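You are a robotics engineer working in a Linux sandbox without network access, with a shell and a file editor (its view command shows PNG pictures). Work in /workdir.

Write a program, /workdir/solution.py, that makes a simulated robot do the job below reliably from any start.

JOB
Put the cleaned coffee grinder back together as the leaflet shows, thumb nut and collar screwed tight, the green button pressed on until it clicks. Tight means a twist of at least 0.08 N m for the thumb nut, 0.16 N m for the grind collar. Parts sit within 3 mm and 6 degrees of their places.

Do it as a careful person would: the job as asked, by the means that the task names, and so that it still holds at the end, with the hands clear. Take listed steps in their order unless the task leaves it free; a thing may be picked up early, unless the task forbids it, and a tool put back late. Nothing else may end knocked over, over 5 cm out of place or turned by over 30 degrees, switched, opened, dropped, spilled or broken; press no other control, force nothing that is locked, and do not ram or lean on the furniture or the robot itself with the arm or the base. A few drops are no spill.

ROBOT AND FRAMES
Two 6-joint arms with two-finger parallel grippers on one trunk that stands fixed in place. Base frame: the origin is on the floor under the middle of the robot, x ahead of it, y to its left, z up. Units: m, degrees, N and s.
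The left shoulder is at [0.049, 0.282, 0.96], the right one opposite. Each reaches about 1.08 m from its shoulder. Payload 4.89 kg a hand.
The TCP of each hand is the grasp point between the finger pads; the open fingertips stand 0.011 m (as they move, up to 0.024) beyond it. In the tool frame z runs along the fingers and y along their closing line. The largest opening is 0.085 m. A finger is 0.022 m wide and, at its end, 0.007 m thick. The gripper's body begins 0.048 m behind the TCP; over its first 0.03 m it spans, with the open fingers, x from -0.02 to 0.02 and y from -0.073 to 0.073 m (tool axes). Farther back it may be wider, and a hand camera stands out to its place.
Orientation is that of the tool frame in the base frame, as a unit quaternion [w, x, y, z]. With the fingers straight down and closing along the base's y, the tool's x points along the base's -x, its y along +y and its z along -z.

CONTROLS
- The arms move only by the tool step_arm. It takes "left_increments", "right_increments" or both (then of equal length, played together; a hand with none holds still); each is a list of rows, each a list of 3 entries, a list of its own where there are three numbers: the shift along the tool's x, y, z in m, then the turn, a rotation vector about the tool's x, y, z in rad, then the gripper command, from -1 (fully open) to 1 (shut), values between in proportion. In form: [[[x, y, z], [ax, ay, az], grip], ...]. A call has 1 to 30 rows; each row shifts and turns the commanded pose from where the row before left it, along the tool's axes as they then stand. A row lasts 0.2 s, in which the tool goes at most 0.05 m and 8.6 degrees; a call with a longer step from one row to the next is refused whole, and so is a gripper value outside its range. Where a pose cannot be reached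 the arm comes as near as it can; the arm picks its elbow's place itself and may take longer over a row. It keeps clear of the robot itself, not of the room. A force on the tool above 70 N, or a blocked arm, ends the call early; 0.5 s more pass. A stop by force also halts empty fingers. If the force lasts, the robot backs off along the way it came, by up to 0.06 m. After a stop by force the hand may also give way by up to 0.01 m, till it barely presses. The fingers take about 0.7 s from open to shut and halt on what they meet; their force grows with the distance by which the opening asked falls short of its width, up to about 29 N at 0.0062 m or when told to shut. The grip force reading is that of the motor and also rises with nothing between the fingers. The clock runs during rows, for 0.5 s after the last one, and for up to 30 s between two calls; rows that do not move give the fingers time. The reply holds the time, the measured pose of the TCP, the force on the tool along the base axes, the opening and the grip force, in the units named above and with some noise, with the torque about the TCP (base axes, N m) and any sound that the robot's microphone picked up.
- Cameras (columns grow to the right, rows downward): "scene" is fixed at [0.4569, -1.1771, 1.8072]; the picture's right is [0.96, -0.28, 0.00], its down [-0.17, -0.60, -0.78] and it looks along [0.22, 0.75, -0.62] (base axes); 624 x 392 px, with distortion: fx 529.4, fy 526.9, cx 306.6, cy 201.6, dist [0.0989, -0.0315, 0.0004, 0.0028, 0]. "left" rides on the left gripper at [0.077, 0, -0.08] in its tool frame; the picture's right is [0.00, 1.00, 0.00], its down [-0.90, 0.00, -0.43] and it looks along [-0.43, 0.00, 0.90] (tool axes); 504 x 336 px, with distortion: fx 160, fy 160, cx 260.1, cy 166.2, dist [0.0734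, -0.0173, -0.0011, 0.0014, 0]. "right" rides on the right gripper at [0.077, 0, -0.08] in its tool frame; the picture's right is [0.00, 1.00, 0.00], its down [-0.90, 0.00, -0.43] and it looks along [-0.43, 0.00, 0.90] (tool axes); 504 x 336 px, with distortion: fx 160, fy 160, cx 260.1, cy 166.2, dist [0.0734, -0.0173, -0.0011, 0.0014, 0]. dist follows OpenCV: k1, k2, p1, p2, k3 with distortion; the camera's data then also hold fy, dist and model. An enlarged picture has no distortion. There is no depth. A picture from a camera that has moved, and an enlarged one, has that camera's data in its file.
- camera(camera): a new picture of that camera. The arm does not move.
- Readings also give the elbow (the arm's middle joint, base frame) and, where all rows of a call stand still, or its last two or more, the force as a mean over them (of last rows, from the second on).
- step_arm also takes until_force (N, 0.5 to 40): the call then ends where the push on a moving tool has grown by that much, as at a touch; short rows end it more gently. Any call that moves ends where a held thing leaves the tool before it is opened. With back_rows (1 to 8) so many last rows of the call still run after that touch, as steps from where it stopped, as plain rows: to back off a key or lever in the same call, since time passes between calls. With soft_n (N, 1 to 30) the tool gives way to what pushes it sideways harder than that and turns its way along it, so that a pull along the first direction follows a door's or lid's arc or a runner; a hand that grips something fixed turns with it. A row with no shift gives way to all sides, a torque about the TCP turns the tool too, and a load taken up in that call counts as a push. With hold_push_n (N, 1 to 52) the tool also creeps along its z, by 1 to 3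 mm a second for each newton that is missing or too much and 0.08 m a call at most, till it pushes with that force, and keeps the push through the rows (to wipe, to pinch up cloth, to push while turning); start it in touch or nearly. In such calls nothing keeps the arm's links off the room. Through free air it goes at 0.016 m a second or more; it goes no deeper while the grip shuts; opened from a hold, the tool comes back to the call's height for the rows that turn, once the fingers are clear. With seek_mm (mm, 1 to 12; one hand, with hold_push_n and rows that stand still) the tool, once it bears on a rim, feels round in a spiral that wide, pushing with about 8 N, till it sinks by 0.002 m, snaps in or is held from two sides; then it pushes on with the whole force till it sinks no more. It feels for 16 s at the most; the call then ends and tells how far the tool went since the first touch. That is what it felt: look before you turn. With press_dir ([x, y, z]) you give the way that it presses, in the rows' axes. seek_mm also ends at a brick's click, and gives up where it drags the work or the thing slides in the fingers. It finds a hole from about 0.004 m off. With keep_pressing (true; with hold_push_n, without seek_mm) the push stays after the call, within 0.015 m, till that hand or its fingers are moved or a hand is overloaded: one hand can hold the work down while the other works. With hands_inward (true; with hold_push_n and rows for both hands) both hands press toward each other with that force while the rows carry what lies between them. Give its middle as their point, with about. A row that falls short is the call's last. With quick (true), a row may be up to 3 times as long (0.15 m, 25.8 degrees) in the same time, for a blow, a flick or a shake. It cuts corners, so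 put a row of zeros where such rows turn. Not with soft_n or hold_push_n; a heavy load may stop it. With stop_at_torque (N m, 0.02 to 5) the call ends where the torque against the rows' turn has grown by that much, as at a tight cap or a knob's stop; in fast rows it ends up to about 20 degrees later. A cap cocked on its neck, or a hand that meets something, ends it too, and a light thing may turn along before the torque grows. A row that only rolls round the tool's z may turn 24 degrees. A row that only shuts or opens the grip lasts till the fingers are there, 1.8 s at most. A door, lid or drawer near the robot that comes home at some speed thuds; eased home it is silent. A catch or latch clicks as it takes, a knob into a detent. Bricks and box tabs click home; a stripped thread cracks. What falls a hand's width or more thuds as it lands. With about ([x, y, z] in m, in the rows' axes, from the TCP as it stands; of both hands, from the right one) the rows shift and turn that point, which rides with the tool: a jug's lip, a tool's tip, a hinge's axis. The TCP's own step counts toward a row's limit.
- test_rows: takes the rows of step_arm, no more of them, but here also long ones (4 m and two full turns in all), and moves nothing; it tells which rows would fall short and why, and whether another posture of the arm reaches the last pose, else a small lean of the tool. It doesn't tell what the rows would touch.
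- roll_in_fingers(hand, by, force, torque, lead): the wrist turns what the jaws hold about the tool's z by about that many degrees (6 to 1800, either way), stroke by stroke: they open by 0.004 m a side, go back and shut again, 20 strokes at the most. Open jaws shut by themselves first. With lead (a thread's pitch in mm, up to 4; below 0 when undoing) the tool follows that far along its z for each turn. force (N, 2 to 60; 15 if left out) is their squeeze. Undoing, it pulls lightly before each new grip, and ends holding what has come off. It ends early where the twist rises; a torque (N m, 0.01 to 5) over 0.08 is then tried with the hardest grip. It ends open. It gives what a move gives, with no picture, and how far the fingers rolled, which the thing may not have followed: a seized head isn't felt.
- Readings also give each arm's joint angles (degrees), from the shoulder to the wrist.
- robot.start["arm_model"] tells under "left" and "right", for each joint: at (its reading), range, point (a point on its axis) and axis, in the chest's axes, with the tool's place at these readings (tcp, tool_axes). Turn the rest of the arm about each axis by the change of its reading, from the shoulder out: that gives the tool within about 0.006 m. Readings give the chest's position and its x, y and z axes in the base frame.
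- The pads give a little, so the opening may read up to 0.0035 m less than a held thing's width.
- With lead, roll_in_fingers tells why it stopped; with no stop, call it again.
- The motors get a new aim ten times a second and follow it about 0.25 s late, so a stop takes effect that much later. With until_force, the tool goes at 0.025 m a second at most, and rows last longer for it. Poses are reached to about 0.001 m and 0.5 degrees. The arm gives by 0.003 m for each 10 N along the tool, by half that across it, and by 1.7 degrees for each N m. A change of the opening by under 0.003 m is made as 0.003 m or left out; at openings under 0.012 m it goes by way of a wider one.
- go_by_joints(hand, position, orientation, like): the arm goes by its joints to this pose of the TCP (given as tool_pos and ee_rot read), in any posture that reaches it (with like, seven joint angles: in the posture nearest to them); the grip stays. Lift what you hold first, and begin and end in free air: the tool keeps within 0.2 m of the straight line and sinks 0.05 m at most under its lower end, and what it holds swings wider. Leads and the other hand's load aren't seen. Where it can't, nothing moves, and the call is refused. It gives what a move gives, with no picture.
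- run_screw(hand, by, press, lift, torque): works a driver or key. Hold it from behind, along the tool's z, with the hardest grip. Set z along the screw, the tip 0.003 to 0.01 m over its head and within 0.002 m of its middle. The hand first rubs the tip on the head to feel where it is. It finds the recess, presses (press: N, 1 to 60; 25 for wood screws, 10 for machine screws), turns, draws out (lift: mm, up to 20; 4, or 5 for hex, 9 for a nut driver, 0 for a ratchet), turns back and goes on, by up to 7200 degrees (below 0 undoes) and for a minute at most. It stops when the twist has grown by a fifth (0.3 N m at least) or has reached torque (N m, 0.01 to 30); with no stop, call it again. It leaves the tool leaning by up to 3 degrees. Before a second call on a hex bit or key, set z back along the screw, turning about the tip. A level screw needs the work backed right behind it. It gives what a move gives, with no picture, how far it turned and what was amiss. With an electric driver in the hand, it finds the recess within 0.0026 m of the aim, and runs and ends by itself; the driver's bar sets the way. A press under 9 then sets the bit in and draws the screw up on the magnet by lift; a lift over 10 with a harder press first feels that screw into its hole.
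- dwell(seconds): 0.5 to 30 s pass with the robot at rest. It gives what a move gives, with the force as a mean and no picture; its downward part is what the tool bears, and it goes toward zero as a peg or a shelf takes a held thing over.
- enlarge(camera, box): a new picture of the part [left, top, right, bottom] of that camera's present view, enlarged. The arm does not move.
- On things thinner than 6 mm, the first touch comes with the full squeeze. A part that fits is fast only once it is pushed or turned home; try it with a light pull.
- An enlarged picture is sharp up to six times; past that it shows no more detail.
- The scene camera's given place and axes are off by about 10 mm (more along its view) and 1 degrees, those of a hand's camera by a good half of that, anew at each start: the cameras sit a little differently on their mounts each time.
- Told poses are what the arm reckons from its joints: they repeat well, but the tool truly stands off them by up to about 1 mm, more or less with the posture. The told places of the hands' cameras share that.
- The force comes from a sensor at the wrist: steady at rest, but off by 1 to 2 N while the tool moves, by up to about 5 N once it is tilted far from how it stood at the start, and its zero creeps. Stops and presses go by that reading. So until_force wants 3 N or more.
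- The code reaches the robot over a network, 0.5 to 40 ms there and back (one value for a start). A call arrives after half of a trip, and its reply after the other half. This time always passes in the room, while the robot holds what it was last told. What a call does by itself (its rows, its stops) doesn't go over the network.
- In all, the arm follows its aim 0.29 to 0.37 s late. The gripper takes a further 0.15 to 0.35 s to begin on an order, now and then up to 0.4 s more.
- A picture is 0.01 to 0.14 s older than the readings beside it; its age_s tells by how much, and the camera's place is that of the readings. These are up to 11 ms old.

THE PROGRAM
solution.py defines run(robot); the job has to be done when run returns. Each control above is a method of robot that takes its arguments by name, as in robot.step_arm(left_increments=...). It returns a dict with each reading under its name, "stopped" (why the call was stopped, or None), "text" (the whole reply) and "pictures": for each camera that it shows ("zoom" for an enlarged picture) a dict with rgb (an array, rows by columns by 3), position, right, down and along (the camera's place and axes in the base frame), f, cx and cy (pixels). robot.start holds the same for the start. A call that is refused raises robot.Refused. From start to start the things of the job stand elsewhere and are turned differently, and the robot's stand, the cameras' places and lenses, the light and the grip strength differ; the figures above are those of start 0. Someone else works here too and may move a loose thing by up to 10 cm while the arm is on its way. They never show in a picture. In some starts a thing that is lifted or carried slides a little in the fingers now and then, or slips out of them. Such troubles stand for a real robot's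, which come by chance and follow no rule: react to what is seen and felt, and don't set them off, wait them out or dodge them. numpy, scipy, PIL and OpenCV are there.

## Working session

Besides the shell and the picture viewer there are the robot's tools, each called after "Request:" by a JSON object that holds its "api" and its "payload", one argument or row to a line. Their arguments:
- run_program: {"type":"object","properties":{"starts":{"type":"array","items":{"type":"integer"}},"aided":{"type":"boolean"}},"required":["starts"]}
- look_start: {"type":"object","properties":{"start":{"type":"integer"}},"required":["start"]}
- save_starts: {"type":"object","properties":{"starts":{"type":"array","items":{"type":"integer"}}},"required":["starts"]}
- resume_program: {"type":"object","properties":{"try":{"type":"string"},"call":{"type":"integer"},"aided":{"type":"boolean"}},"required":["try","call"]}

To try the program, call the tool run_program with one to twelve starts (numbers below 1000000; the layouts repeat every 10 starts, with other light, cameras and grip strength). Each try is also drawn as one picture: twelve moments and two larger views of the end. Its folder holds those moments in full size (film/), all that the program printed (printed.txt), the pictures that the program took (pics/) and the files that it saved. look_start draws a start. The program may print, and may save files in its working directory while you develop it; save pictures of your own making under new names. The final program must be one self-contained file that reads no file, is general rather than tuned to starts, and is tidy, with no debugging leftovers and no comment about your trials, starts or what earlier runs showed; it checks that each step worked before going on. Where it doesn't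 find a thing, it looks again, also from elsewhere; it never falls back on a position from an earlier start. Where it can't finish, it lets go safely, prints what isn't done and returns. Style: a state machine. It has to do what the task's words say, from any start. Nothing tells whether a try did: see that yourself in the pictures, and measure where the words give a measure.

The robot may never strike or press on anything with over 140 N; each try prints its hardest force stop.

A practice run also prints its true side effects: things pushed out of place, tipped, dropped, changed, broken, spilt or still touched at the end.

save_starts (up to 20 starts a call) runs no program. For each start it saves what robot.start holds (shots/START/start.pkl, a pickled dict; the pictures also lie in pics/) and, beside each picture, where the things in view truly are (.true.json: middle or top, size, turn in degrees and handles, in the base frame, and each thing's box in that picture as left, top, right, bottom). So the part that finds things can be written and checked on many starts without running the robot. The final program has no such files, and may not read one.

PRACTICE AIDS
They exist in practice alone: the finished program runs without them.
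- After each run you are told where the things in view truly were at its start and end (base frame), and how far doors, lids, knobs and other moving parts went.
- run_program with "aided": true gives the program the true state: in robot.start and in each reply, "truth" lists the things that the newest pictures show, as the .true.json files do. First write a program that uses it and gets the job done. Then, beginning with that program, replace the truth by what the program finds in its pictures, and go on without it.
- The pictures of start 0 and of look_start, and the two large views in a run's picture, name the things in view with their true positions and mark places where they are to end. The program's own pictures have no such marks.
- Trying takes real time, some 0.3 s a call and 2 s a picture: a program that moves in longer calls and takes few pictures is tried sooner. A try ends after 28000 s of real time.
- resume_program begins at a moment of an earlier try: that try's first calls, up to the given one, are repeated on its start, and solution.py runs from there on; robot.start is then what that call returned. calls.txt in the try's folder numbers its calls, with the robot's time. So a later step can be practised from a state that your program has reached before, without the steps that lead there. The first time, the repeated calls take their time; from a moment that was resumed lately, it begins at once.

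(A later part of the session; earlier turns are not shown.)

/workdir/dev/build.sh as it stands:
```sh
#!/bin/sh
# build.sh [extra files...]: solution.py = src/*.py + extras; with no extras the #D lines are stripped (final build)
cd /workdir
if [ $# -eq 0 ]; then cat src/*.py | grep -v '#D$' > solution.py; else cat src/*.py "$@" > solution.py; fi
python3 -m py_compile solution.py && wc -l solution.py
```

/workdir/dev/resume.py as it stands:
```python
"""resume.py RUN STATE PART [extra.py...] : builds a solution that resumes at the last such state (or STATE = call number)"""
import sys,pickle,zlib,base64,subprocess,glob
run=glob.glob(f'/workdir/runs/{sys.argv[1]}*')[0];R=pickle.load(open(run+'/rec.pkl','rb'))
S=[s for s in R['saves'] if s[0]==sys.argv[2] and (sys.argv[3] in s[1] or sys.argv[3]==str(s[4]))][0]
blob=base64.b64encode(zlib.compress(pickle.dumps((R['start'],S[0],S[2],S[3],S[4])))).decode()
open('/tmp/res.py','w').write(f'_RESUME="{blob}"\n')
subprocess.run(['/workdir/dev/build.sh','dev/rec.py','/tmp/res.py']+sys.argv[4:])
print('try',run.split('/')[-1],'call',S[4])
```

Request:
{"api": "resume_program", "payload": {
  "try": "035_start70",
  "call": 63,
  "aided": true
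}}

```text
start 70: the program ran to its end; ended at 1001 s after 403 calls; force stops 0; side effects: none; picture: runs/036_start70/film.png
truly, at the start (base frame, m): grinder body middle [0.762, -0.008, 0.917], turned 81.0 degrees; paddle wheel middle [0.906, 0.119, 0.828], turned 94.0 degrees; cone burr middle [0.662, 0.183, 0.831], turned -159.0 degrees; ring burr middle [0.879, 0.443, 0.835], turned 49.0 degrees; gasket middle [0.847, 0.344, 0.827], turned -137.0 degrees; bean hopper middle [0.751, -0.294, 0.864], turned 88.0 degrees; finger guard middle [0.908, 0.214, 0.849], turned 73.0 degrees; hopper lid middle [0.81, -0.542, 0.836], turned -64.0 degrees; grounds cup middle [0.968, 0.05, 0.857], turned -6.0 degrees; thumb nut middle [0.837, -0.399, 0.829], turned 148.0 degrees; grind collar middle [0.7, 0.387, 0.847], turned -159.0 degrees; start button middle [0.758, 0.159, 0.829], turned 58.0 degrees
truly, at the end (base frame, m): grinder body middle [0.762, -0.008, 0.917], turned 81.0 degrees; paddle wheel middle [0.723, -0.001, 0.978], turned 96.0 degrees; cone burr middle [0.723, -0.002, 0.993], turned -165.0 degrees; ring burr middle [0.723, -0.002, 0.993], turned 81.0 degrees; gasket middle [0.723, -0.002, 1.006], turned -148.0 degrees; bean hopper middle [0.723, -0.001, 1.054], turned 87.0 degrees; finger guard middle [0.723, -0.002, 1.046], turned 71.0 degrees; hopper lid middle [0.723, -0.001, 1.104], turned -20.0 degrees; grounds cup middle [0.808, -0.016, 0.871], turned 19.0 degrees; grind collar middle [0.723, -0.002, 0.997], turned -160.0 degrees; start button middle [0.851, 0.031, 0.844], turned 57.0 degrees
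truly, parts that move: top plan drawer slides from 0 (shut) to 306 (open) mm: 0 at the start, 0 to 0 on the way, 0 at the end; top workshop drawer slides from 0 (shut) to 306 (open) mm: 0 at the start, 0 to 0 on the way, 0 at the end; third plan drawer slides from 0 (shut) to 306 (open) mm: 0 at the start, 0 to 0 on the way, 0 at the end; third workshop drawer slides from 0 (shut) to 306 (open) mm: 0 at the start, 0 to 0 on the way, 0 at the end; top guest drawer slides from 0 (shut) to 306 (open) mm: 0 at the start, 0 to 0 on the way, 0 at the end; top service drawer slides from 0 (shut) to 264 (open) mm: 0 at the start, 0 to 0 on the way, 0 at the end; third guest drawer slides from 0 (shut) to 306 (open) mm: 0 at the start, 0 to 0 on the way, 0 at the end; top spare drawer slides from 0 (shut) to 306 (open) mm: 0 at the start, 0 to 0 on the way, 0 at the end
last finish:hopper lid calls 466 time 1001.0 cpu 54
```

```bash
cd /workdir && head -50 runs/036_start70/log.txt | cut -c1-220; python3 dev/resume.py 035_start72 recover 121
```

```text
[63] recover [64] survey grinder scores [np.float64(0.52), np.float64(0.47), np.float64(0.45), np.float64(0.4)] 0.68 [22. -2.  0.]
grinder [721.77  -1.68 822.46] -8.910230239315066
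[73] search  seen hopper lid [ 0.88 -0.64] 0.91
 seen finger guard [ 1.08 -0.31] 0.96
 seen gasket [0.24 0.2 ] 0.96
 seen thumb nut [-0.04  0.3 ] 0.95
 seen paddle wheel [0.2  0.15] 0.91
 seen cone burr [ 0.76 -0.33] 0.79
 seen bean hopper [0.27 0.25] 0.97
 seen ring burr [-0.3  0.2] 0.94
 seen grind collar [-1.03 -0.38] 0.85
 lies grounds cup 90/-103:0.77 90/77:0.70 90/77:0.70 180/0:0.23 0/0:0.19
missing []
[91] next_part [91] inspect  lies grounds cup 90/-103:0.98 90/78:0.72 90/78:0.72 180/0:0.23 0/0:0.22
 truly [-0.48  0.39  0.46] 91
 lies grounds cup 90/-103:0.90 90/-103:0.90 90/78:0.54 180/0:0.14 0/0:0.13
 truly [-0.58  0.07  0.46] 91
[98] plan ==== grounds cup right [77.38 -8.    0.  ] 55 -82.0 6.1 (array([ 0.76, -0.16,  0.85]), 90)
[98] approach  seen grounds cup [0.39 0.23] 0.67
[101] grasp  width 0.054 36.3 [0.03 0.06 0.71] [-0.65 -0.1  -0.41]
[104] carry [106] set_down  in hand [0.32 0.34 0.77] 0.0 0.5
   [109] stop: row 5 (right hand): touch
[111] next_part [111] inspect  lies grounds cup 90/-180:0.87 90/-180:0.87 90/0:0.64 180/0:0.26 0/0:0.17
 truly [-0.12  0.06  0.46] 91
 lies grounds cup 90/-180:0.89 90/-180:0.89 90/-0:0.51 180/0:0.14 0/0:0.14
 truly [-0.58  0.13  0.46] 91
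[117] plan ==== grounds cup left [-179.82   48.      0.  ] 55 42.0 0.18 (array([0.64, 0.5 , 0.82]), 0)
[117] approach  seen grounds cup [-0.34  0.41] 0.7
[122] grasp  width 0.054 35.0 [-0.55  0.52  0.62] [ 0.11 -0.18  0.44]
[125] carry [126] set_down  in hand [-3.    0.04  0.08] 0.0 0.56
[127] carry [128] set_down  in hand [-0.16 -0.11  0.28] 0.0 0.66
   [131] stop: row 3 (left hand): touch
[133] next_part [133] inspect  lies grounds cup 0/0:0.91 180/0:0.66 90/6:0.38 90/45:0.33 90/133:0.31
 truly [0.5  0.29 0.46] 0
 lies grounds cup 0/0:0.93 180/0:0.62 90/-19:0.21 90/21:0.17 90/-166:0.15
 truly [ 0.27 -0.    0.46] 0
[140] plan ==== grounds cup left [82.5 10.   0. ] 55 -10 5.89 (array([ 0.72, -0.16,  0.82]), 0)
[140] approach  seen grounds cup [-0.01  0.05] 0.85
[143] grasp  width 0.0552 35.5 [ 0.35 -0.7  -0.42] [ 0.41 -0.04  0.41]
[146] carry [148] set_down  in hand [-0.2  -0.5  -0.08] 0.0 0.74
   [151] stop: row 5 (left hand): touch
[153] next_part [153] plan ==== grounds cup right [165.   0.   0.] 55 0 1.81 None
[153] approach  seen grounds cup [-0.73  0.3 ] 0.74
[157] grasp  width 0.0561 36.4 [-0.37  0.26  0.65] [ 0.03 -0.43  0.42]
[160] carry [161] align  grinder [ 0.08 -0.25 -0.22] -0.08 0.53
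 in hand [0.2  0.22 0.14] 0.0 0.68
[165] slide_in    [167] stop: row 25 (right hand): touch
 in [-1.89  0.12  1.76]
   [169] stop: row 7 (right hand): touch
 down [ 1.29 -0.09 -0.04]
2169 solution.py
try 035_start72 call 121
```

Request:
{"api": "resume_program", "payload": {
  "try": "035_start72",
  "call": 121,
  "aided": true
}}

```text
start 72: the program ran to its end; ended at 1196 s after 461 calls; force stops 0; side effects: none; picture: runs/037_start72/film.png
truly, at the start (base frame, m): grinder body middle [0.82, -0.048, 0.917], turned -95.0 degrees; paddle wheel middle [0.73, 0.1, 0.828], turned 35.0 degrees; cone burr middle [0.805, 0.068, 0.831], turned -111.0 degrees; ring burr middle [0.876, 0.087, 0.835], turned -9.0 degrees; gasket middle [0.994, 0.011, 0.827], turned -77.0 degrees; bean hopper middle [0.711, -0.205, 0.864], turned -74.0 degrees; finger guard middle [0.746, 0.324, 0.849], turned -161.0 degrees; hopper lid middle [0.642, -0.528, 0.836], turned 164.0 degrees; grounds cup middle [1.001, 0.223, 0.857], turned -166.0 degrees; thumb nut middle [0.753, -0.358, 0.829], turned 104.0 degrees; grind collar middle [0.825, 0.235, 0.847], turned 112.0 degrees; start button middle [0.901, 0.177, 0.829], turned 84.0 degrees
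truly, at the end (base frame, m): grinder body middle [0.82, -0.048, 0.917], turned -95.0 degrees; bean hopper middle [0.86, -0.052, 1.054], turned -71.0 degrees; finger guard middle [0.86, -0.051, 1.046], turned -180.0 degrees; hopper lid middle [0.86, -0.051, 1.104], turned 168.0 degrees; grounds cup middle [0.774, -0.045, 0.871], turned -170.0 degrees; grind collar middle [0.86, -0.052, 0.997], turned 115.0 degrees; start button middle [0.734, -0.093, 0.844], turned 88.0 degrees
truly, parts that move: top workshop drawer slides from 0 (shut) to 306 (open) mm: 0 at the start, 0 to 0 on the way, 0 at the end; top plan drawer slides from 0 (shut) to 306 (open) mm: 0 at the start, 0 to 0 on the way, 0 at the end; third workshop drawer slides from 0 (shut) to 306 (open) mm: 0 at the start, 0 to 0 on the way, 0 at the end; third plan drawer slides from 0 (shut) to 306 (open) mm: 0 at the start, 0 to 0 on the way, 0 at the end; top guest drawer slides from 0 (shut) to 306 (open) mm: 0 at the start, 0 to 0 on the way, 0 at the end; third guest drawer slides from 0 (shut) to 306 (open) mm: 0 at the start, 0 to 0 on the way, 0 at the end; top spare drawer slides from 0 (shut) to 306 (open) mm: 0 at the start, 0 to 0 on the way, 0 at the end
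last finish:hopper lid calls 582 time 1195.9 cpu 96
```

```bash
cd /workdir && head -110 runs/037_start72/log.txt | grep -v '^ seen' | cut -c1-220; python3 dev/resume.py 035_start71 plan 121
```

```text
[121] recover [122] survey grinder scores [np.float64(0.54), np.float64(0.46), np.float64(0.46), np.float64(0.4)] 0.58 [ 10. -13.   0.]
grinder [859.66 -52.83 822.95] 175.38177773641033
[131] search  seen finger guard [0.17 0.57] 0.92
missing []
[146] next_part [146] inspect  lies thumb nut 0/0:0.30 90/-78:0.17 90/102:0.17 90/102:0.17
 truly [ 60.87 297.2   -1.05] 90
 lies thumb nut 90/105:0.36 90/105:0.36 0/0:0.33 90/-75:0.30
 truly [ 70.67 303.14   1.45] 90
[153] plan thumb nut: no hand can take it to its seat
[153] recover [153] survey grinder scores [np.float64(0.5), np.float64(0.47), np.float64(0.45), np.float64(0.39)] 0.58 [ 10. -13.   0.]
grinder [859.31 -52.36 823.27] 175.41165098538625
[160] search  seen finger guard [0.38 0.37] 0.91
missing []
[178] next_part [178] inspect  lies thumb nut 0/0:0.31 90/140:0.13 90/-39:0.11 90/-90:0.00
 truly [ 61.22 295.17  -1.05] 90
 lies thumb nut 0/0:0.34 90/-69:0.26 90/-69:0.26 90/111:0.26
 truly [ 61.68 293.44  -1.05] 90
[185] plan thumb nut: no hand can take it to its seat
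[185] recover [185] survey grinder scores [np.float64(0.52), np.float64(0.46), np.float64(0.46), np.float64(0.39)] 0.55 [ 10. -13.   0.]
grinder [859.6  -52.61 823.59] 175.3355538818846
[192] search  seen finger guard [0.31 0.36] 0.94
missing []
[207] next_part [207] inspect  lies thumb nut 90/-96:0.66 90/-96:0.66 90/84:0.66 0/0:0.26
 truly [-0.01 -0.35  2.09] 90
 lies thumb nut 90/-96:0.42 90/84:0.41 90/84:0.41 0/0:0.27
 truly [-0.18 -0.54  2.09] 90
[215] plan ==== thumb nut right [ 83.85 -38.     0.  ] 19 -52.0 3.52 (array([0.74, 0.11, 0.82]), 0)
[215] approach  seen thumb nut [ 0.23 -0.73] 0.67
[220] grasp  width 0.0186 33.5 [-0.66 -0.39  0.  ] [-0.13 -0.28  0.04]
[223] carry [225] set_down  in hand [ 0.44 -0.03  1.27] 0.0 0.74
   [228] stop: row 5 (right hand): touch
[230] next_part [230] inspect  lies thumb nut 0/0:0.71 90/-122:0.50 90/58:0.50 90/58:0.50
 truly [ 0.12 -0.46  1.59] 0
 lies thumb nut 0/0:0.72 90/-60:0.27 90/-60:0.27 90/62:0.27
 truly [0.61 0.24 1.59] 0
[236] plan ==== thumb nut right [157.5  20.    0. ] 19 -20 0.47 None
[236] approach  seen thumb nut [0.08 0.04] 0.95
[241] grasp  width 0.0182 34.2 [ 0.77  0.73 -0.06] [0.44 0.05 0.6 ]
[244] carry [245] align  grinder [-0.33  0.94 -1.46] -0.28 0.88
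 in hand [ 0.01 -0.3   0.14] 0.0 0.83
[249] seat    [250] stop: row 11 (right hand): touch
 down [-0.54 -0.04  7.42] [0.2 1.6 0.1]
[250] release [252] check  sits [-0.33 -0.1   1.33] 0.0 0.84 True
    truth xy [-0.2  0.5] z [186. 200.] tilt 0 yaw -143 body [0.82, -0.048] -95.0
[253] screw  stroke right 15 [ 77.55 -20.     0.  ]
 grinder [ 0.34  0.09 -0.09] 0.08 0.91
 turned 106 [3.2 2.3 0. ] 0.01 0.0186
 turned 211 [ 3.7  2.9 -0.2] 0.02 0.0186
 turned 316 [ 0.2 -3.2  0. ] -0.02 0.0186
 turned 421 [-0.5 -1.5  0.4] 0.01 0.0186
 turned 526 [ 3.  -0.7  0.9] 0.0 0.0186
 turned 631 [-4.5 -2.4  0.2] 0.0 0.0186
 turned 736 [-5.5  1.6  0. ] 0.0 0.0186
 turned 841 [-1.2  3.7 -0.1] 0.02 0.0186
 turned 946 [1.7 3.6 1.2] 0.03 0.0182
 turned 1051 [ 6.8 -0.8  0.1] 0.06 0.0179
 turned 1156 [11.2 -2.  -0.7] 0.03 0.0179
 turned 1261 [ 6.4 -2.6  0.7] -0.02 0.0179
 turned 1366 [-3.5 -3.6  1.2] -0.03 0.0179
 turned 1471 [-7.6  0.2  1.6] 0.01 0.0179
 turned 1575 [-9.5 -1.3  1.3] -0.01 0.0179
 turned 1681 [-5.5  2.2  0.2] 0.04 0.0179
 turned 1785 [-4.9  3.1  0. ] -0.01 0.0179
 turned 1890 [1.6 6.1 0.4] 0.01 0.0179
 turned 1995 [10.  -0.9 -0.6] 0.06 0.0179
 turned 2100 [11.8 -0.8 -1. ] 0.01 0.0179
   [340] stop: row 8 (right hand): the torque grew by the amount asked
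 turned 2122 [1.6 0.1 0.1] -0.15 0.0179
0.18 0.21 [354] check  sits [0.66 0.6  0.81] 0.0 0.93 True
    truth xy [-0.2  0.5] z [180. 194.] tilt 0 yaw -139 body [0.82, -0.048] -95.0
[355] next_part [355] plan ==== ring burr left [88.69 30.   -0.  ] 42.5 -30 1.32 None
[355] approach  seen ring burr [-0.87  1.01] 0.91
[360] grasp  width 0.0426 33.1 [-0.25  0.08  1.79] [0.34 0.21 0.56]
[363] carry [366] align  grinder [-1.59 -1.41 -0.02] -0.15 0.9
 in hand [-0.41 -0.25  0.52] 0.0 0.92
[371] seat    [372] stop: row 27 (left hand): touch
 down [-0.1   0.11  0.5 ] [ 0.7 -0.1  2.2]
[372] release [374] check  sits [-0.08  0.02  0.56] 0.0 0.74 True
    truth xy [-0.2  0.5] z [158. 184.] tilt 0 yaw -180 body [0.82, -0.048] -95.0
[375] next_part [375] plan ==== gasket left [120.  40.   0.] 36 -40 3.52 None
[375] approach  seen gasket [-1.45  0.78] 0.93
[381] grasp    [383] stop: row 10 (left hand): touch
 counter [ 0.    0.91 -5.34] [-0.1  0.1  4.2]
 width 0.0357 3.8 [-0.36  0.61  3.66] [ 0.    0.81 -1.24]
[386] carry [387] align  grinder [0.28 0.4  0.43] -0.08 0.72
 in hand [-0.76 -0.29  1.84] 0.0 0.66
[392] seat  down [0.15 0.12 7.55] [-0.2  0.4  2.4]
[393] release [395] check  sits [ 0.49 -0.58  0.7 ] 0.0 1.0 False
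    truth xy [ 0.89 -0.41] z [179. 190.] tilt 0 yaw 23 body [0.82, -0.048] -95.0
2169 solution.py
try 035_start71 call 121
```

```bash
cd /workdir && head -62 runs/037_start72/log.txt | cut -c1-160; cat src/35_find.py
```

```text
[121] recover [122] survey grinder scores [np.float64(0.54), np.float64(0.46), np.float64(0.46), np.float64(0.4)] 0.58 [ 10. -13.   0.]
grinder [859.66 -52.83 822.95] 175.38177773641033
[131] search  seen finger guard [0.17 0.57] 0.92
 seen hopper lid [ 0.52 -0.99] 0.78
 seen gasket [0.17 0.29] 0.95
 seen ring burr [-0.4  -0.02] 0.94
 seen grind collar [-0.82 -1.07] 0.89
 seen bean hopper [0.18 0.58] 0.96
 seen thumb nut [2.79 7.53] 0.82
missing []
[146] next_part [146] inspect  lies thumb nut 0/0:0.30 90/-78:0.17 90/102:0.17 90/102:0.17
 truly [ 60.87 297.2   -1.05] 90
 lies thumb nut 90/105:0.36 90/105:0.36 0/0:0.33 90/-75:0.30
 truly [ 70.67 303.14   1.45] 90
[153] plan thumb nut: no hand can take it to its seat
[153] recover [153] survey grinder scores [np.float64(0.5), np.float64(0.47), np.float64(0.45), np.float64(0.39)] 0.58 [ 10. -13.   0.]
grinder [859.31 -52.36 823.27] 175.41165098538625
[160] search  seen finger guard [0.38 0.37] 0.91
 seen hopper lid [ 0.33 -1.16] 0.74
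 seen gasket [ 0.22 -0.2 ] 0.93
 seen ring burr [0.75 0.77] 0.92
 seen bean hopper [0.32 0.48] 0.95
 seen grind collar [-0.58 -1.08] 0.9
 seen thumb nut [1.8 6. ] 0.0
 seen thumb nut [ 0.41 -0.65] 0.42
 seen thumb nut [ 0.15 -0.81] 0.43
 seen thumb nut [10.8 -3. ] 0.0
missing []
[178] next_part [178] inspect  lies thumb nut 0/0:0.31 90/140:0.13 90/-39:0.11 90/-90:0.00
 truly [ 61.22 295.17  -1.05] 90
 lies thumb nut 0/0:0.34 90/-69:0.26 90/-69:0.26 90/111:0.26
 truly [ 61.68 293.44  -1.05] 90
[185] plan thumb nut: no hand can take it to its seat
[185] recover [185] survey grinder scores [np.float64(0.52), np.float64(0.46), np.float64(0.46), np.float64(0.39)] 0.55 [ 10. -13.   0.]
grinder [859.6  -52.61 823.59] 175.3355538818846
[192] search  seen finger guard [0.31 0.36] 0.94
 seen hopper lid [ 0.51 -1.39] 0.79
 seen gasket [0.24 0.11] 0.96
 seen ring burr [-0.44  0.42] 0.94
 seen grind collar [ 0.03 -0.76] 0.87
 seen bean hopper [0.23 0.54] 0.96
 seen thumb nut [-0.   -0.33] 0.49
missing []
[207] next_part [207] inspect  lies thumb nut 90/-96:0.66 90/-96:0.66 90/84:0.66 0/0:0.26
 truly [-0.01 -0.35  2.09] 90
 lies thumb nut 90/-96:0.42 90/84:0.41 90/84:0.41 0/0:0.27
 truly [-0.18 -0.54  2.09] 90
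[215] plan ==== thumb nut right [ 83.85 -38.     0.  ] 19 -52.0 3.52 (array([0.74, 0.11, 0.82]), 0)
[215] approach  seen thumb nut [ 0.23 -0.73] 0.67
[220] grasp  width 0.0186 33.5 [-0.66 -0.39  0.  ] [-0.13 -0.28  0.04]
[223] carry [225] set_down  in hand [ 0.44 -0.03  1.27] 0.0 0.74
   [228] stop: row 5 (right hand): touch
[230] next_part [230] inspect  lies thumb nut 0/0:0.71 90/-122:0.50 90/58:0.50 90/58:0.50
 truly [ 0.12 -0.46  1.59] 0
 lies thumb nut 0/0:0.72 90/-60:0.27 90/-60:0.27 90/62:0.27
 truly [0.61 0.24 1.59] 0
[236] plan ==== thumb nut right [157.5  20.    0. ] 19 -20 0.47 None
[236] approach  seen thumb nut [0.08 0.04] 0.95
[241] grasp  width 0.0182 34.2 [ 0.77  0.73 -0.06] [0.44 0.05 0.6 ]
[244] carry [245] align  grinder [-0.33  0.94 -1.46] -0.28 0.88
 in hand [ 0.01 -0.3   0.14] 0.0 0.83
[249] seat    [250] stop: row 11 (right hand): touch


# ---------------------------------------------------------------- finding things

def level_shifts(half, step):
    return grid(span(half, step), span(half, step), [0])


def colour_match(view, part, places):
    """How well the picture's colours suit the part standing at each of the places."""
    score = np.ones(len(places))
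    near = heading(view.camera.p - places)
    for name, radius, height, half in part.colours:
        alive = np.flatnonzero(score > 0.1)
        if len(alive):
            angles = near[alive, None] + np.linspace(-half, half, 13)[:-1] + half / 12 + (180 if half < 0 else 0)
            score[alive] *= view.share(name, places[alive, None] + (radial(angles) * radius + UP * height) * MM)
    return score


def sightings(view, part, places, step, count=3):
    """The likeliest spots of a standing part, by colour and outline: a list of (score, frame)."""
    places = places[view.holds(view.project(places + UP * part.colours[0][2] * MM), 10)]
    score, found = colour_match(view, part, places), []
    for _ in range(4 * count):
        if len(found) == count or not len(score) or score.max() <= 0.1:
            break
        colours, place = score.max(), places[score.argmax()]
        score[np.linalg.norm(places - place, axis=1) < 12 * MM] = 0
        rim = place + radial(np.arange(0, 360, 30)) * part.colours[0][1] * MM + UP * part.colours[0][2] * MM
        if hidden(rim, view.camera.p, view.blockers).mean() < 0.5:
            frame, _ = best_shift([view], part.edges, Frame(place), level_shifts(8 * MM, step / 2), step / 2)
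            frame, outline = best_shift([view], part.edges, frame, level_shifts(step / 2, step / 6), step / 6)
            found.append((outline * np.sqrt(colours), frame))
    return found


def odd_places(view, part, places, known, count=3):
    """Where the counter looks least like bare wood over a patch of the part's size: a list of (score, place)."""
    eye, found = view.camera.p, []
    places = places[view.holds(view.project(places))]
    places = places[~hidden(places, eye, view.blockers + known, 6 * MM, 0.003)]
    if not len(places):
        return found
    odd = np.maximum(view.colour("not wood"), ramp(np.hypot(*view.slopes(1)).max(-1), 0.04, 0.1))
    odd = sample(cv2.dilate(odd, np.ones((3, 3))), view.project(places))
    patches = KDTree(places).query_ball_point(places, 1.3 * part.extent)
    score = np.array([odd[patch].sum() for patch in patches]) / max(map(len, patches))
    while len(found) < count and score.max() > SIGHTING_SCORE:
        place = places[score.argmax()]
        found.append((score.max(), place + (eye - place) * LEVEL * min(part.radius, part.height) / (eye - place)[2]))
        score[np.linalg.norm(places - place, axis=1) < part.extent + 0.025] = 0
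    return found


def spot_red_housing(views, counter):
    """A rough place of the grinder: where all the views see red."""
    places = grid(np.arange(0.4, 1.2, 0.01), np.arange(-0.8, 0.8, 0.01), [counter])
    core = grid(*[span(0.03, 0.03)] * 2, [0.04, 0.07, 0.1])
    score = np.sum([np.sqrt(view.share("red", places[:, None] + core)) for view in views], 0)
    return places[score.argmax()] if score.max() > 0.6 else None


def find_grinder(views, near, edges, before):
    """The grinder's frame near a rough place, or None. If it was seen before, it still faces much the same way."""
    plate = grid(np.linspace(70, 130, 5), span(60, 20), [14]) * MM

    def ranked(starts, half, step):
        found = [best_shift(views, edges, start, level_shifts(half, step), step) for start in starts]
        found = [(score - (not before) * max(view.share("wood", frame.out(plate)) for view in views), frame)
                 for frame, score in found]
        return sorted(found, key=lambda candidate: -candidate[0])

    rough = ranked(spins(Frame(near), before.yaw + span(40, 5) if before else np.arange(0, 360, 5)), 0.05, 5 * MM)
    fine = ranked([start for _, frame in rough[:4] for start in spins(frame, span(4, 1))], 6 * MM, 2 * MM)
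    print("grinder scores", [round(c[0], 2) for c in rough[:4]], round(fine[0][0], 2), (fine[0][1].p - near) / MM)  #D
    return fit_edges(views, edges, fine[0][1], (5, 5, 5, 0, 0, 3))[0] if rough[0][0] > 0.3 else None


def find_leaflet(views, grinder):
    """The leaflet's frame: a light board with the counter's wood before and beside it."""
    half = LEAFLET_HALF_WIDTH
    rims = [leaflet_points(np.linspace(6 - half, half - 6, 12), [8]),
            leaflet_points([8 - half, half - 8], np.linspace(10, 200, 8))]
    beyond = [grid([12], np.linspace(-half, half, 12), [0]) * MM,
              leaflet_points([-half - 14, half + 14], np.linspace(5, 70, 6))]
    best, places, yaws = None, grid(np.arange(0.55, 1.1, 0.01), grinder.p[1] + span(0.8, 0.01), grinder.p[2:]), span(45, 3)
    for _ in range(2):
        results = []
        for view, yaw in itertools.product(views, yaws):
            score = np.ones(len(places))
            for name, points in zip(("white", "white", "wood", "wood"), rims + beyond):
                alive = score > 0.2
                score[alive] *= view.share(name, places[alive, None] + points @ turn("z", 180 + yaw).T)
            results.append((score.max(), yaw, places[score > score.max() - 0.01].mean(0)))
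        score, yaw, place = max(results, key=lambda result: result[0])
        best = Frame(place, turn("z", 180 + yaw)) if score > 0.25 else None
        places, yaws = place + level_shifts(0.02, 2 * MM), yaw + span(3, 0.5)
    return best


def find_wall(views, grinder):
    """A frame on the counter's far edge, with x into the wall: the wood ends there and at the near edge."""
    results = []
    places = grinder.p + grid(np.arange(0.06, COUNTER_DEPTH, 4 * MM), [0], [0])
    for yaw in span(30, 0.5):
        score = 0
        for view, (depth, out) in itertools.product(views, ((0, radial(yaw)), (-COUNTER_DEPTH, -radial(yaw)))):
            edge = places[:, None] + grid([depth], span(0.5, 0.02), [0]) @ turn("z", yaw).T
            wood = [sample(view.colour("wood"), view.project(edge + out * by)) for by in (-0.008, 0.008, 0.05, 0.1)]
            score = score + (wood[0] * np.prod(1 - np.array(wood[1:]), 0) * view.holds(view.project(edge))).sum(1)
        results.append((score.max(), Frame(places[score.argmax()], turn("z", yaw))))
    return max(results, key=lambda result: result[0])[1]


def locate_loose(view, part, expected):
    """The frame of a part that stands or lies about as it is expected to, or None."""
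    frame, _ = best_shift([view], part.edges, expected, level_shifts(0.012, 0.6 * MM), 0.6 * MM)
    frame, quality = fit_edges([view], part.edges, frame, (5, 5, 0.5, 0, 0, 1.0 * expected.lying))
    frame = frame.shifted((expected.p - frame.p) * UP)
    print(" seen", part.name, (frame.p - expected.p)[:2] / MM, round(quality, 2))  #D
    unmoved = np.linalg.norm(part.middle(frame) - part.middle(expected)) < 2 * MM
    if quality < (FAIR_FIT if unmoved else CLEAR_FIT) * (1 if expected.upright else 0.6):
        return None
    return turn_to_tabs(view, frame) if part is RING and frame.upright else frame


def band_share(view, part, frame):
    """How much of the part's band shows its colour, if the part lies in the frame."""
    name, radius, height = part.band
    points = (radial(np.arange(360)) * radius + UP * height) * MM
    behind = part.bodies[0].contains(points + 3 * MM * unit(frame.into(view.camera.p) - points))
    return (sample(view.colour(name), view.project(frame.out(points))) * ~behind).mean()


def locate_fallen(views, part, place, reach):
    """The frame of a part that lies any way up within reach of a place, and how well its outline is supported."""
    def ranked(starts, half, step):
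        found = [best_shift(views, part.edges, start, level_shifts(half, step), step) for start in starts]
        return [frame for frame, _ in sorted(found, key=lambda candidate: -candidate[1])]

    results, step = [], part.extent / 8
    for tilt in (0, *part.rests):
        lying = bool(tilt % 180)
        rough = ranked([part.resting(place, tilt, yaw) for yaw in span(180 * lying, 12)], reach, step)
        opposite = [frame for frame in rough if frame.R[:2, 2] @ rough[0].R[:2, 2] < -0.3]
        for start in rough[:2] + opposite[:1]:
            start = ranked([start.swung(part.middle(start), angle) for angle in span(6 * lying, 3)], step, step / 4)[0]
            frame, _ = fit_edges(views, part.edges, start, (3, 3, 0.5, 0, 0, 3 * lying))
            _, support = best_shift(views, part.edges, frame, level_shifts(0, MM), 0.5 * MM)
            marks = np.mean([band_share(view, part, frame) for view in views]) if part.band else 0
            weight = 1 + min(4 * marks, 0.4) + 0.05 * (not tilt)
            results.append((support * weight, frame.shifted((start.p - frame.p) * UP), support))
    print(" lies", part.name, *[f"{r[1].tilt:.0f}/{heading(r[1].R[:, 2]):.0f}:{r[0]:.2f}" for r in sorted(results, key=lambda r: -r[0])[:5]])  #D
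    return max(results, key=lambda result: result[0])[1:]


def locate(views, edges, expected, shifts, tilted, freedom, enough=GOOD_FIT):
    """A frame and the quality of its fit: the expected one, unless a shifted or a tilted one is clearly better."""
    frame, quality = fit_edges(views, edges, expected, (1, 1, 1, 0, 0, 0), reaches=(9, 5, 3, 3))
    for starts, free in (([expected], (*freedom[:3], 0, 0, 0)), (tilted, freedom)):
        if quality < enough:
            start, _ = max((best_shift(views, edges, start, shifts, 1.5 * MM) for start in starts), key=lambda s: s[1])
            other = fit_edges(views, edges, start, free, reaches=(9, 5, 3, 3))
            frame, quality = other if other[1] > quality + 1 - GOOD_FIT else (frame, quality)
    return frame, quality


def locate_in_fingers(view, load):
    """The frame of a held part, which may have slid or swung between the pads. The view is in the tool frame."""
    pads = Frame(0.012 * UP)
    swung = [pads @ Frame(R=R) @ pads.inverse() @ load.frame for R in turn("y", span(36, 6))]
    shifts = grid(span(0.018, 1.5 * MM), [0], span(0.024, 1.5 * MM))
    return locate([view], load.edges, load.frame, shifts, swung, (3, 1, 3, 0.5, 4, 0.5))


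def locate_on_seat(views, part, seat, enough):
    """The frame of a part that has been let go over its seat: it may be stuck or cocked."""
    middle = seat @ Frame(UP * part.height / 3)
    tilts = [turn("z", way) @ turn("y", tilt) @ turn("z", -way) for way in range(0, 360, 45) for tilt in (8, 18)]
    shifts = grid(*[span(8 * MM, 2 * MM)] * 2, np.arange(0, 0.031, 3 * MM))
    return locate(views, part.edges, seat, shifts, [middle @ Frame(R=R) @ middle.inverse() @ seat for R in tilts],
                  (3, 3, 3, 4, 4, 0), enough)


def turn_to_tabs(view, frame):
    """The ring burr's frame, turned so that its red tabs lie along y."""
    tab = grid(span(4, 1), [22.5, 24.5], np.linspace(1, 9, 5)) * MM
    tabs = np.vstack([tab, tab * (1, -1, 1)])
    turned = spins(frame, span(90, 1)[:-1])
    score = view.share("red", np.array([candidate.out(tabs) for candidate in turned]))
    weight = ramp(score, 0.7 * score.max(), score.max() + 1e-6)
    angle = heading(weight @ radial(2 * span(90, 1)[:-1])) / 2
    return frame @ Frame(R=turn("z", angle))
```

```bash
cd /workdir && cat dev/pp.py; python3 dev/pp.py 037_start72:146,150,153,177,178 2>&1 | tail -3; grep -n "thumb nut" runs/037_start72/calls.txt | head -3; cat src/25_parts.py
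```

```text
"""pp.py RUN:N ... -> /tmp/m.png of those views"""
import sys,pickle,glob,os,cv2
sys.path.insert(0,'/workdir/dev');from mont import mont
F=[]
for a in sys.argv[1:]:
    run,ns=a.split(':');R=pickle.load(open(glob.glob(f'/workdir/runs/{run}')[0]+'/rec.pkl','rb'))
    for n in ns.split(','):
        v=min(R['views'],key=lambda v:abs(v['n']-int(n)));im=cv2.imdecode(v['pic']['rgb'],1)[:,:,::-1].copy();cv2.putText(im,f"{run[-3:]} {v['n']} {v['state']}",(3,18),0,.6,(0,255,255),1);F.append(im)
W=int(os.environ.get('W',336));mont(F,'/tmp/m.png',min(len(F),1520//W),float(os.environ.get('G',.6)),(W,W*2//3))


# ---------------------------------------------------------------- the grinder and its parts

@dataclass(frozen=True)
class Grip:
    """A way to hold a part, in mm."""
    width: float        # what the fingers close on
    height: float       # that of the fingers' lowest corner
    offset: float = 0   # from the part's axis to the wall that is pinched
    release: float = 0  # how far over its seat the fingers have to let the part go
    squash: float = 0   # by how much a soft part gives
    cost: float = 0
    lean: float = 0     # of the hand against the part's axis
    drop: float = 0     # how far under the part the fingertips stand as it is set down

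    @property
    def wide(self):
        return min(FULL_OPENING, (self.width + self.squash + 16) * MM)

    @property
    def slack(self):
        return (self.width + self.squash + 9) * MM


@dataclass(frozen=True)
class Part:
    """A round part. Its frame lies in the middle of its foot; all sizes are in mm."""
    name: str
    tubes: tuple
    faces: tuple = ()       # circles seen from above: radius, height, contrast
    soles: tuple = ()       # circles seen from below
    bodies: tuple = ()      # what makes up its outline
    band: tuple = ()        # colour, radius and height of marks that tell its ends apart
    rests: tuple = ()       # the tilts at which it may lie after a fall
    waist: tuple = ()       # its width and the height where it is held to be turned over
    colours: tuple = ()     # colour, radius, height and half the arc's angle about the near side
    seat: tuple = (0, 0, 0)  # its place in the grinder's frame
    entry: float = 0        # how far over its seat it first meets the grinder
    grips: tuple = ()
    proud: float = 0        # how far over its seat it stands until it is pressed or screwed home
    pitch: float = 0        # of its thread, if it is screwed on
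    torque: float = 0       # the twist (N m) at which it counts as tight
    bears: bool = False     # whether later parts are centred on it

    @property
    def radius(self):
        return max(tube[1] for tube in self.tubes) * MM

    @property
    def height(self):
        return max(tube[3] for tube in self.tubes) * MM

    @property
    def extent(self):
        return max(self.radius, self.height / 2)

    def middle(self, frame):
        return frame.out(UP * self.height / 2)

    def lift(self, tilt):
        """How high the middle of its foot is when it touches the ground at a tilt."""
        corners = [corner for body in self.bodies for corner in body.profile] + [face[:2] for face in self.faces]
        return (corners @ radial(tilt - 90)[:2]).max() * MM

    def resting(self, place, tilt, yaw):
        """Its frame when it lies over a place, with its top tilted towards the yaw."""
        axes = turn("z", yaw) @ turn("y", tilt)
        return Frame(place + self.lift(tilt) * UP - axes[:, 2] * LEVEL * self.height / 2, axes)

    def solid(self, frame):
        return Solid(frame, tubes=self.tubes)

    def edges(self, eye):
        circles = self.faces if eye[2] > self.height else self.soles if eye[2] < 0 else ()
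        rows = [arc(radius, height, 0, 360, contrast) for radius, height, contrast in circles]
        for body in self.bodies:
            outline = body.outline(eye, [circle[:2] for circle in circles])
            for other in self.bodies:
                if other is not body and other.contrast == body.contrast:
                    points = outline[:, None, POINT]
                    outline = outline[~other.contains(points + unit(eye - points) * span(0.06, 2 * MM)[:, None]).any(1)]
            rows.append(outline)
        return np.vstack(rows)


def drum(contrast, radius, foot, top, rounding=0.0):
    shoulder = ((radius - 0.3 * rounding, top - 0.3 * rounding), (radius - rounding, top)) if rounding else ()
    return Body(contrast, ((radius, foot), (radius, top - rounding), *shoulder))


FINGERTIPS = Grip(0, 0)
BUTTON = Part(
    "green button", tubes=((0, 11, 0, 15),), soles=((4.1, 0, DARK),), bodies=(drum(GREEN, 11, 0, 15, 2.5),),
    band=("not green", 2, 0), rests=(88, 180), waist=(22, 6),
    colours=(("green", 7, 15, 180), ("not green", 19, 8, 180)),
    seat=(121.5, 52, 14), entry=8, grips=(Grip(22, 2.5),), proud=1)
CUP = Part(
    "grounds cup", tubes=((26, 28, 0, 70), (0, 28, 0, 2)), faces=((26.4, 70, DARK), (28, 70, BRIGHT)),
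    soles=((27.5, 0, ANY),), bodies=(Body(ANY, ((27.5, 0), (28, 70))),),
    band=("black", 12, 70), rests=(90, 180), waist=(55, 35),
    colours=(("grey", 20, 70, 180), ("black", 23, 70, 180), ("not black", 31, 70, 70), ("wood", 35, 0, 60)),
    seat=(86, 0, 14), entry=6,
    grips=(Grip(55, 42), Grip(55, 55, cost=0.7), Grip(6, 50, 25, cost=2), Grip(6, 50, -25, cost=2)))
PADDLE = Part(
    "paddle wheel", tubes=((4.3, 21, 0, 8), (4.3, 9, 0, 12)), faces=((4.28, 12, DARK), (9, 12, BRIGHT)),
    soles=((4.28, 0, DARK),), bodies=(drum(ANY, 21, 0, 3.5),), rests=(180,), waist=(41, 3),
    colours=(("white", 15, 4, 180), ("white", 6.6, 12, 180), ("wood", 28, 2, 180)),
    seat=(0, 0, 150), entry=40, grips=(Grip(41, 0.3, release=17), Grip(18, 8.5, release=2, cost=4)))
CONE = Part(
    "cone burr", tubes=((4.3, 13.5, 0, 8), (4.3, 11.5, 0, 18)), faces=((4.28, 18, DARK), (9, 18, ANY)),
    soles=((4.28, 0, DARK), (13.4, 0, ANY)), bodies=(Body(ANY, ((13.4, 0), (12.1, 9), (9, 18))),),
    rests=(90, 180), waist=(26.5, 5),
    colours=(("white", 6.6, 18, 180), ("wood", 18, 0, 100), ("wood", 24, 9, 180)),
    seat=(0, 0, 162), entry=28, grips=(Grip(26.5, 0.3, release=6),))
NUT = Part(
    "thumb nut", tubes=((3.3, 9.5, 0, 14),), faces=((3.2, 14, DARK), (9.5, 14, ANY)), bodies=(drum(ANY, 9.5, 0, 14),),
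    soles=((3.2, 0, DARK), (9.5, 0, ANY)), rests=(90,), waist=(19, 7),
    colours=(("vivid", 6.5, 14, 180), ("not vivid", 18, 7, 180)),
    seat=(0, 0, 180), entry=10, grips=(Grip(19, 2),), proud=6, pitch=1, torque=0.08)
RING = Part(
    "ring burr", tubes=((15.4, 21.5, 0, 26), (15.4, 25, 0, 12)), faces=((15.4, 26, DARK), (19, 26, BRIGHT)),
    soles=((15.4, 0, DARK), (19, 0, BRIGHT)), bodies=(drum(DARK, 21.3, 0, 26),),
    band=("red", 23, 5), rests=(90, 180), waist=(44, 15),
    colours=(("white", 17.2, 26, 180), ("black", 21.5, 22, 50), ("not white", 9, 26, 180)),
    seat=(0, 0, 158), entry=36, grips=(Grip(42.5, 13),), bears=True)
GASKET = Part(
    "gasket", tubes=((16, 25, 0, 11),), faces=((15.85, 11, ANY), (24.85, 11, ANY)), bodies=(drum(ANY, 24.8, 0, 11),),
    soles=((21.5, 0, ANY), (24.8, 0, ANY), (15.85, 5, ANY)), rests=(180,), waist=(36, 6),
    colours=(("orange", 20.5, 11, 180), ("not orange", 33, 5, 180)),
    seat=(0, 0, 179), entry=15, grips=(Grip(36, 0.3, release=7.5, squash=14),), bears=True)
COLLAR = Part(
    "grind collar", tubes=((26, 30, 0, 50),), faces=((26, 50, ANY),), bodies=(drum(ANY, 30, 0, 50),),
    soles=((26, 0, ANY),), band=("ticks", 30, 9), rests=(90, 180), waist=(60, 25),
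    colours=(("black", 26, 50, 180), ("black", 17, 50, 180), ("black", 5, 50, 180), ("black", 27, 15, 60),
             ("not black", 35, 0, 100), ("not black", 35, 50, -100)),
    seat=(0, 0, 150), entry=44, grips=(Grip(60, 26),), proud=4.5, pitch=2, torque=0.16, bears=True)
HOPPER = Part(
    "bean hopper", tubes=((52, 55, 42, 85), (41, 55, 33, 43), (31, 45, 23, 33), (22, 34, 13, 23), (19, 23, 0, 14)),
    faces=((55, 85, ANY), (52, 85, ANY), (22.1, 14, DARK)), bodies=(Body(ANY, ((23, 14), (55, 42), (55, 85))),),
    colours=(("black", 20.3, 14, 180), ("not black", 28, 20, 180), ("not black", 42, 34, 180), ("wood", 54, 60, 180)),
    rests=(55, 90), seat=(0, 0, 190), entry=10, grips=(Grip(4, 62, 53), Grip(4, 62, -53)), bears=True)
GUARD = Part(
    "finger guard", tubes=((0, 18, 0, 22), (0, 25, 21, 26), (0, 16, 21, 30), (0, 6.5, 0, 55)),
    bodies=(drum(DARK, 18.4, 0, 7), drum(DARK, 21, 7, 10), Body(DARK, ((25, 22), (25, 24), (7, 33))),
            drum(DARK, 6.8, 33, 55, 1.5)),
    colours=(("black", 21, 24, 180), ("black", 12, 27, 180), ("not black", 30, 24, -100), ("not black", 30, 0, 100)),
    rests=(121,), waist=(14, 43), seat=(0, 0, 197), entry=78, grips=(Grip(14, 33),))
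LID = Part(
    "hopper lid", tubes=((0, 51, 0, 8), (0, 56, 8, 12), (0, 10.5, 0, 29)),
    bodies=(drum(DARK, 50.5, 0, 7), drum(DARK, 55.8, 7.5, 11.3, 1), drum(BRIGHT, 10.5, 27, 29, 1.5)),
    colours=(("black", 50, 11, 180), ("black", 35, 11, 180), ("white", 5, 29, 180), ("not black", 64, 8, 180)),
    seat=(0, 0, 268), entry=8, grips=(Grip(21, 14),))
LEAFLET_ORDER = (BUTTON, CUP, PADDLE, CONE, NUT, RING, GASKET, COLLAR, HOPPER, GUARD, LID)

# The grinder's frame lies on the counter under its shaft, with x towards its front.
GRINDER_BOXES = ((-60, 140, -70, 70, 0, 14, 3), (-55.5, 55.5, -55.5, 55.5, 0, 150, 10), (50, 76, -12, 12, 106, 127, 0),
                 (61, 107, 29.5, 33.5, 0, 20, 0), (61, 107, -33.5, -29.5, 0, 20, 0))
GRINDER_TUBES = ((22, 25.7, 150, 166), (0, 4, 150, 190))
LEDGES = ((80, 0, 14), (115, 0, 14), (85, 50, 14), (85, -50, 14), (120, -45, 14))
CHAMBER = Part("burr chamber", tubes=GRINDER_TUBES, grips=(Grip(51, 151.5),))


def rim_edges():
    """The chamber's rim: two arcs of seven straight pieces, with a slot on either side."""
    rows = []
    for middle in (0, 180):
        corners = middle + np.linspace(-77.25, 77.25, 8)
        for a, b in zip(corners, corners[1:]):
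            for radius, contrast in ((25.65, BRIGHT), (22.35, DARK)):
                rows.append(line(radial(a) * radius, radial(b) * radius, radial((a + b) / 2), contrast, 6))
        for a, side in ((corners[0], -90), (corners[-1], 90)):
            rows.append(line(radial(a) * 25.65, radial(a) * 22.35, radial(a + side), BRIGHT, 3))
    rows = np.vstack(rows)
    rows[:, POINT] += 166 * MM * UP
    return rows


def housing_edges(eye):
    """The black cap's outline on the far sides, and the red housing's borders on the near ones."""
    rows = []
    for side in (0, 90, 180, 270):
        out, along = radial(side), radial(side + 90)
        corner = ((out + along) * 34.3)[:2]
        for half, height, contrast, sign, limits in ((53.8, 148.7, DARK, -1, (50, 20)), (55.3, 142.3, GREY, 1, (72, 120)),
                                                     (55.3, 14, BRIGHT, 1, (72, 120))):
            if sign * (eye @ out / MM - limits[0]) > 0:
                middle = out * half + UP * height
                rows.append(line(middle - along * 34.3, middle + along * 34.3, out, contrast, 16))
            if sign * (eye @ radial(side + 45) / MM - limits[1]) > 0:
                rows.append(arc(half - 34.3, height, side + 10, side + 80, contrast, step=10, centre=corner))
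    return np.vstack(rows)


def pin_edges(eye):
    pin = np.array(BUTTON.seat, float)
    near = heading(eye - pin * MM)
    rows = [arc(2.8, 22, 0, 360, ANY, step=12, centre=pin[:2])]
    for out in radial(near + np.array([-88, 88])):
        rows.append(line(pin + 4 * out + 2 * UP, pin + 4 * out + 7 * UP, out, BRIGHT, 6))
    return np.vstack(rows)


def plate_edges(eye, bare_pin):
    """The base plate's outline, its rails and the button's pin, as far as the housing leaves them in sight."""
    rows = [pin_edges(eye)] if bare_pin else []
    for side in (-1, 1):
        for rail in (-31.5, 31.5):
            rows.append(line((62, rail + side * 1.9, 19.7), (106, rail + side * 1.9, 19.7), (0, side, 0), BRIGHT))
        rows.append(line((107, 30 * side, 19.7), (107, 33 * side, 19.7), (1, 0, 0), BRIGHT, 4))
    corners = np.array([(136, -66, 0), (136, 66, 0), (-56, 66, 0), (-56, -66, 0), (136, -66, 0)])
    for side, a, b in zip((0, 90, 180, 270), corners, corners[1:]):
        height = UP * (4 if (eye / MM - a) @ radial(side) > 4 else 10)
        rows.append(line(a + height, b + height, radial(side), GREY, 24, fillet=4))
    rows = np.vstack(rows)
    return rows[~hidden(rows[:, POINT], eye, [Solid(Frame(), GRINDER_BOXES[1:3])], 3 * MM)]


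# The leaflet's frame lies in the middle of its lower edge, with x towards the reader.
LEAFLET_HALF_WIDTH, LEAFLET_LENGTH, LEAFLET_LEAN = 210, 300, 28


def leaflet_points(across, along):
    flat = grid([0], across, along) * MM
    return flat @ turn("y", -LEAFLET_LEAN).T


def leaflet_solid(frame):
    board = frame @ Frame(R=turn("y", -LEAFLET_LEAN))
    return Solid(board, ((-170, 0, -LEAFLET_HALF_WIDTH, LEAFLET_HALF_WIDTH, 0, LEAFLET_LENGTH, 0),), margin=8 * MM)
```

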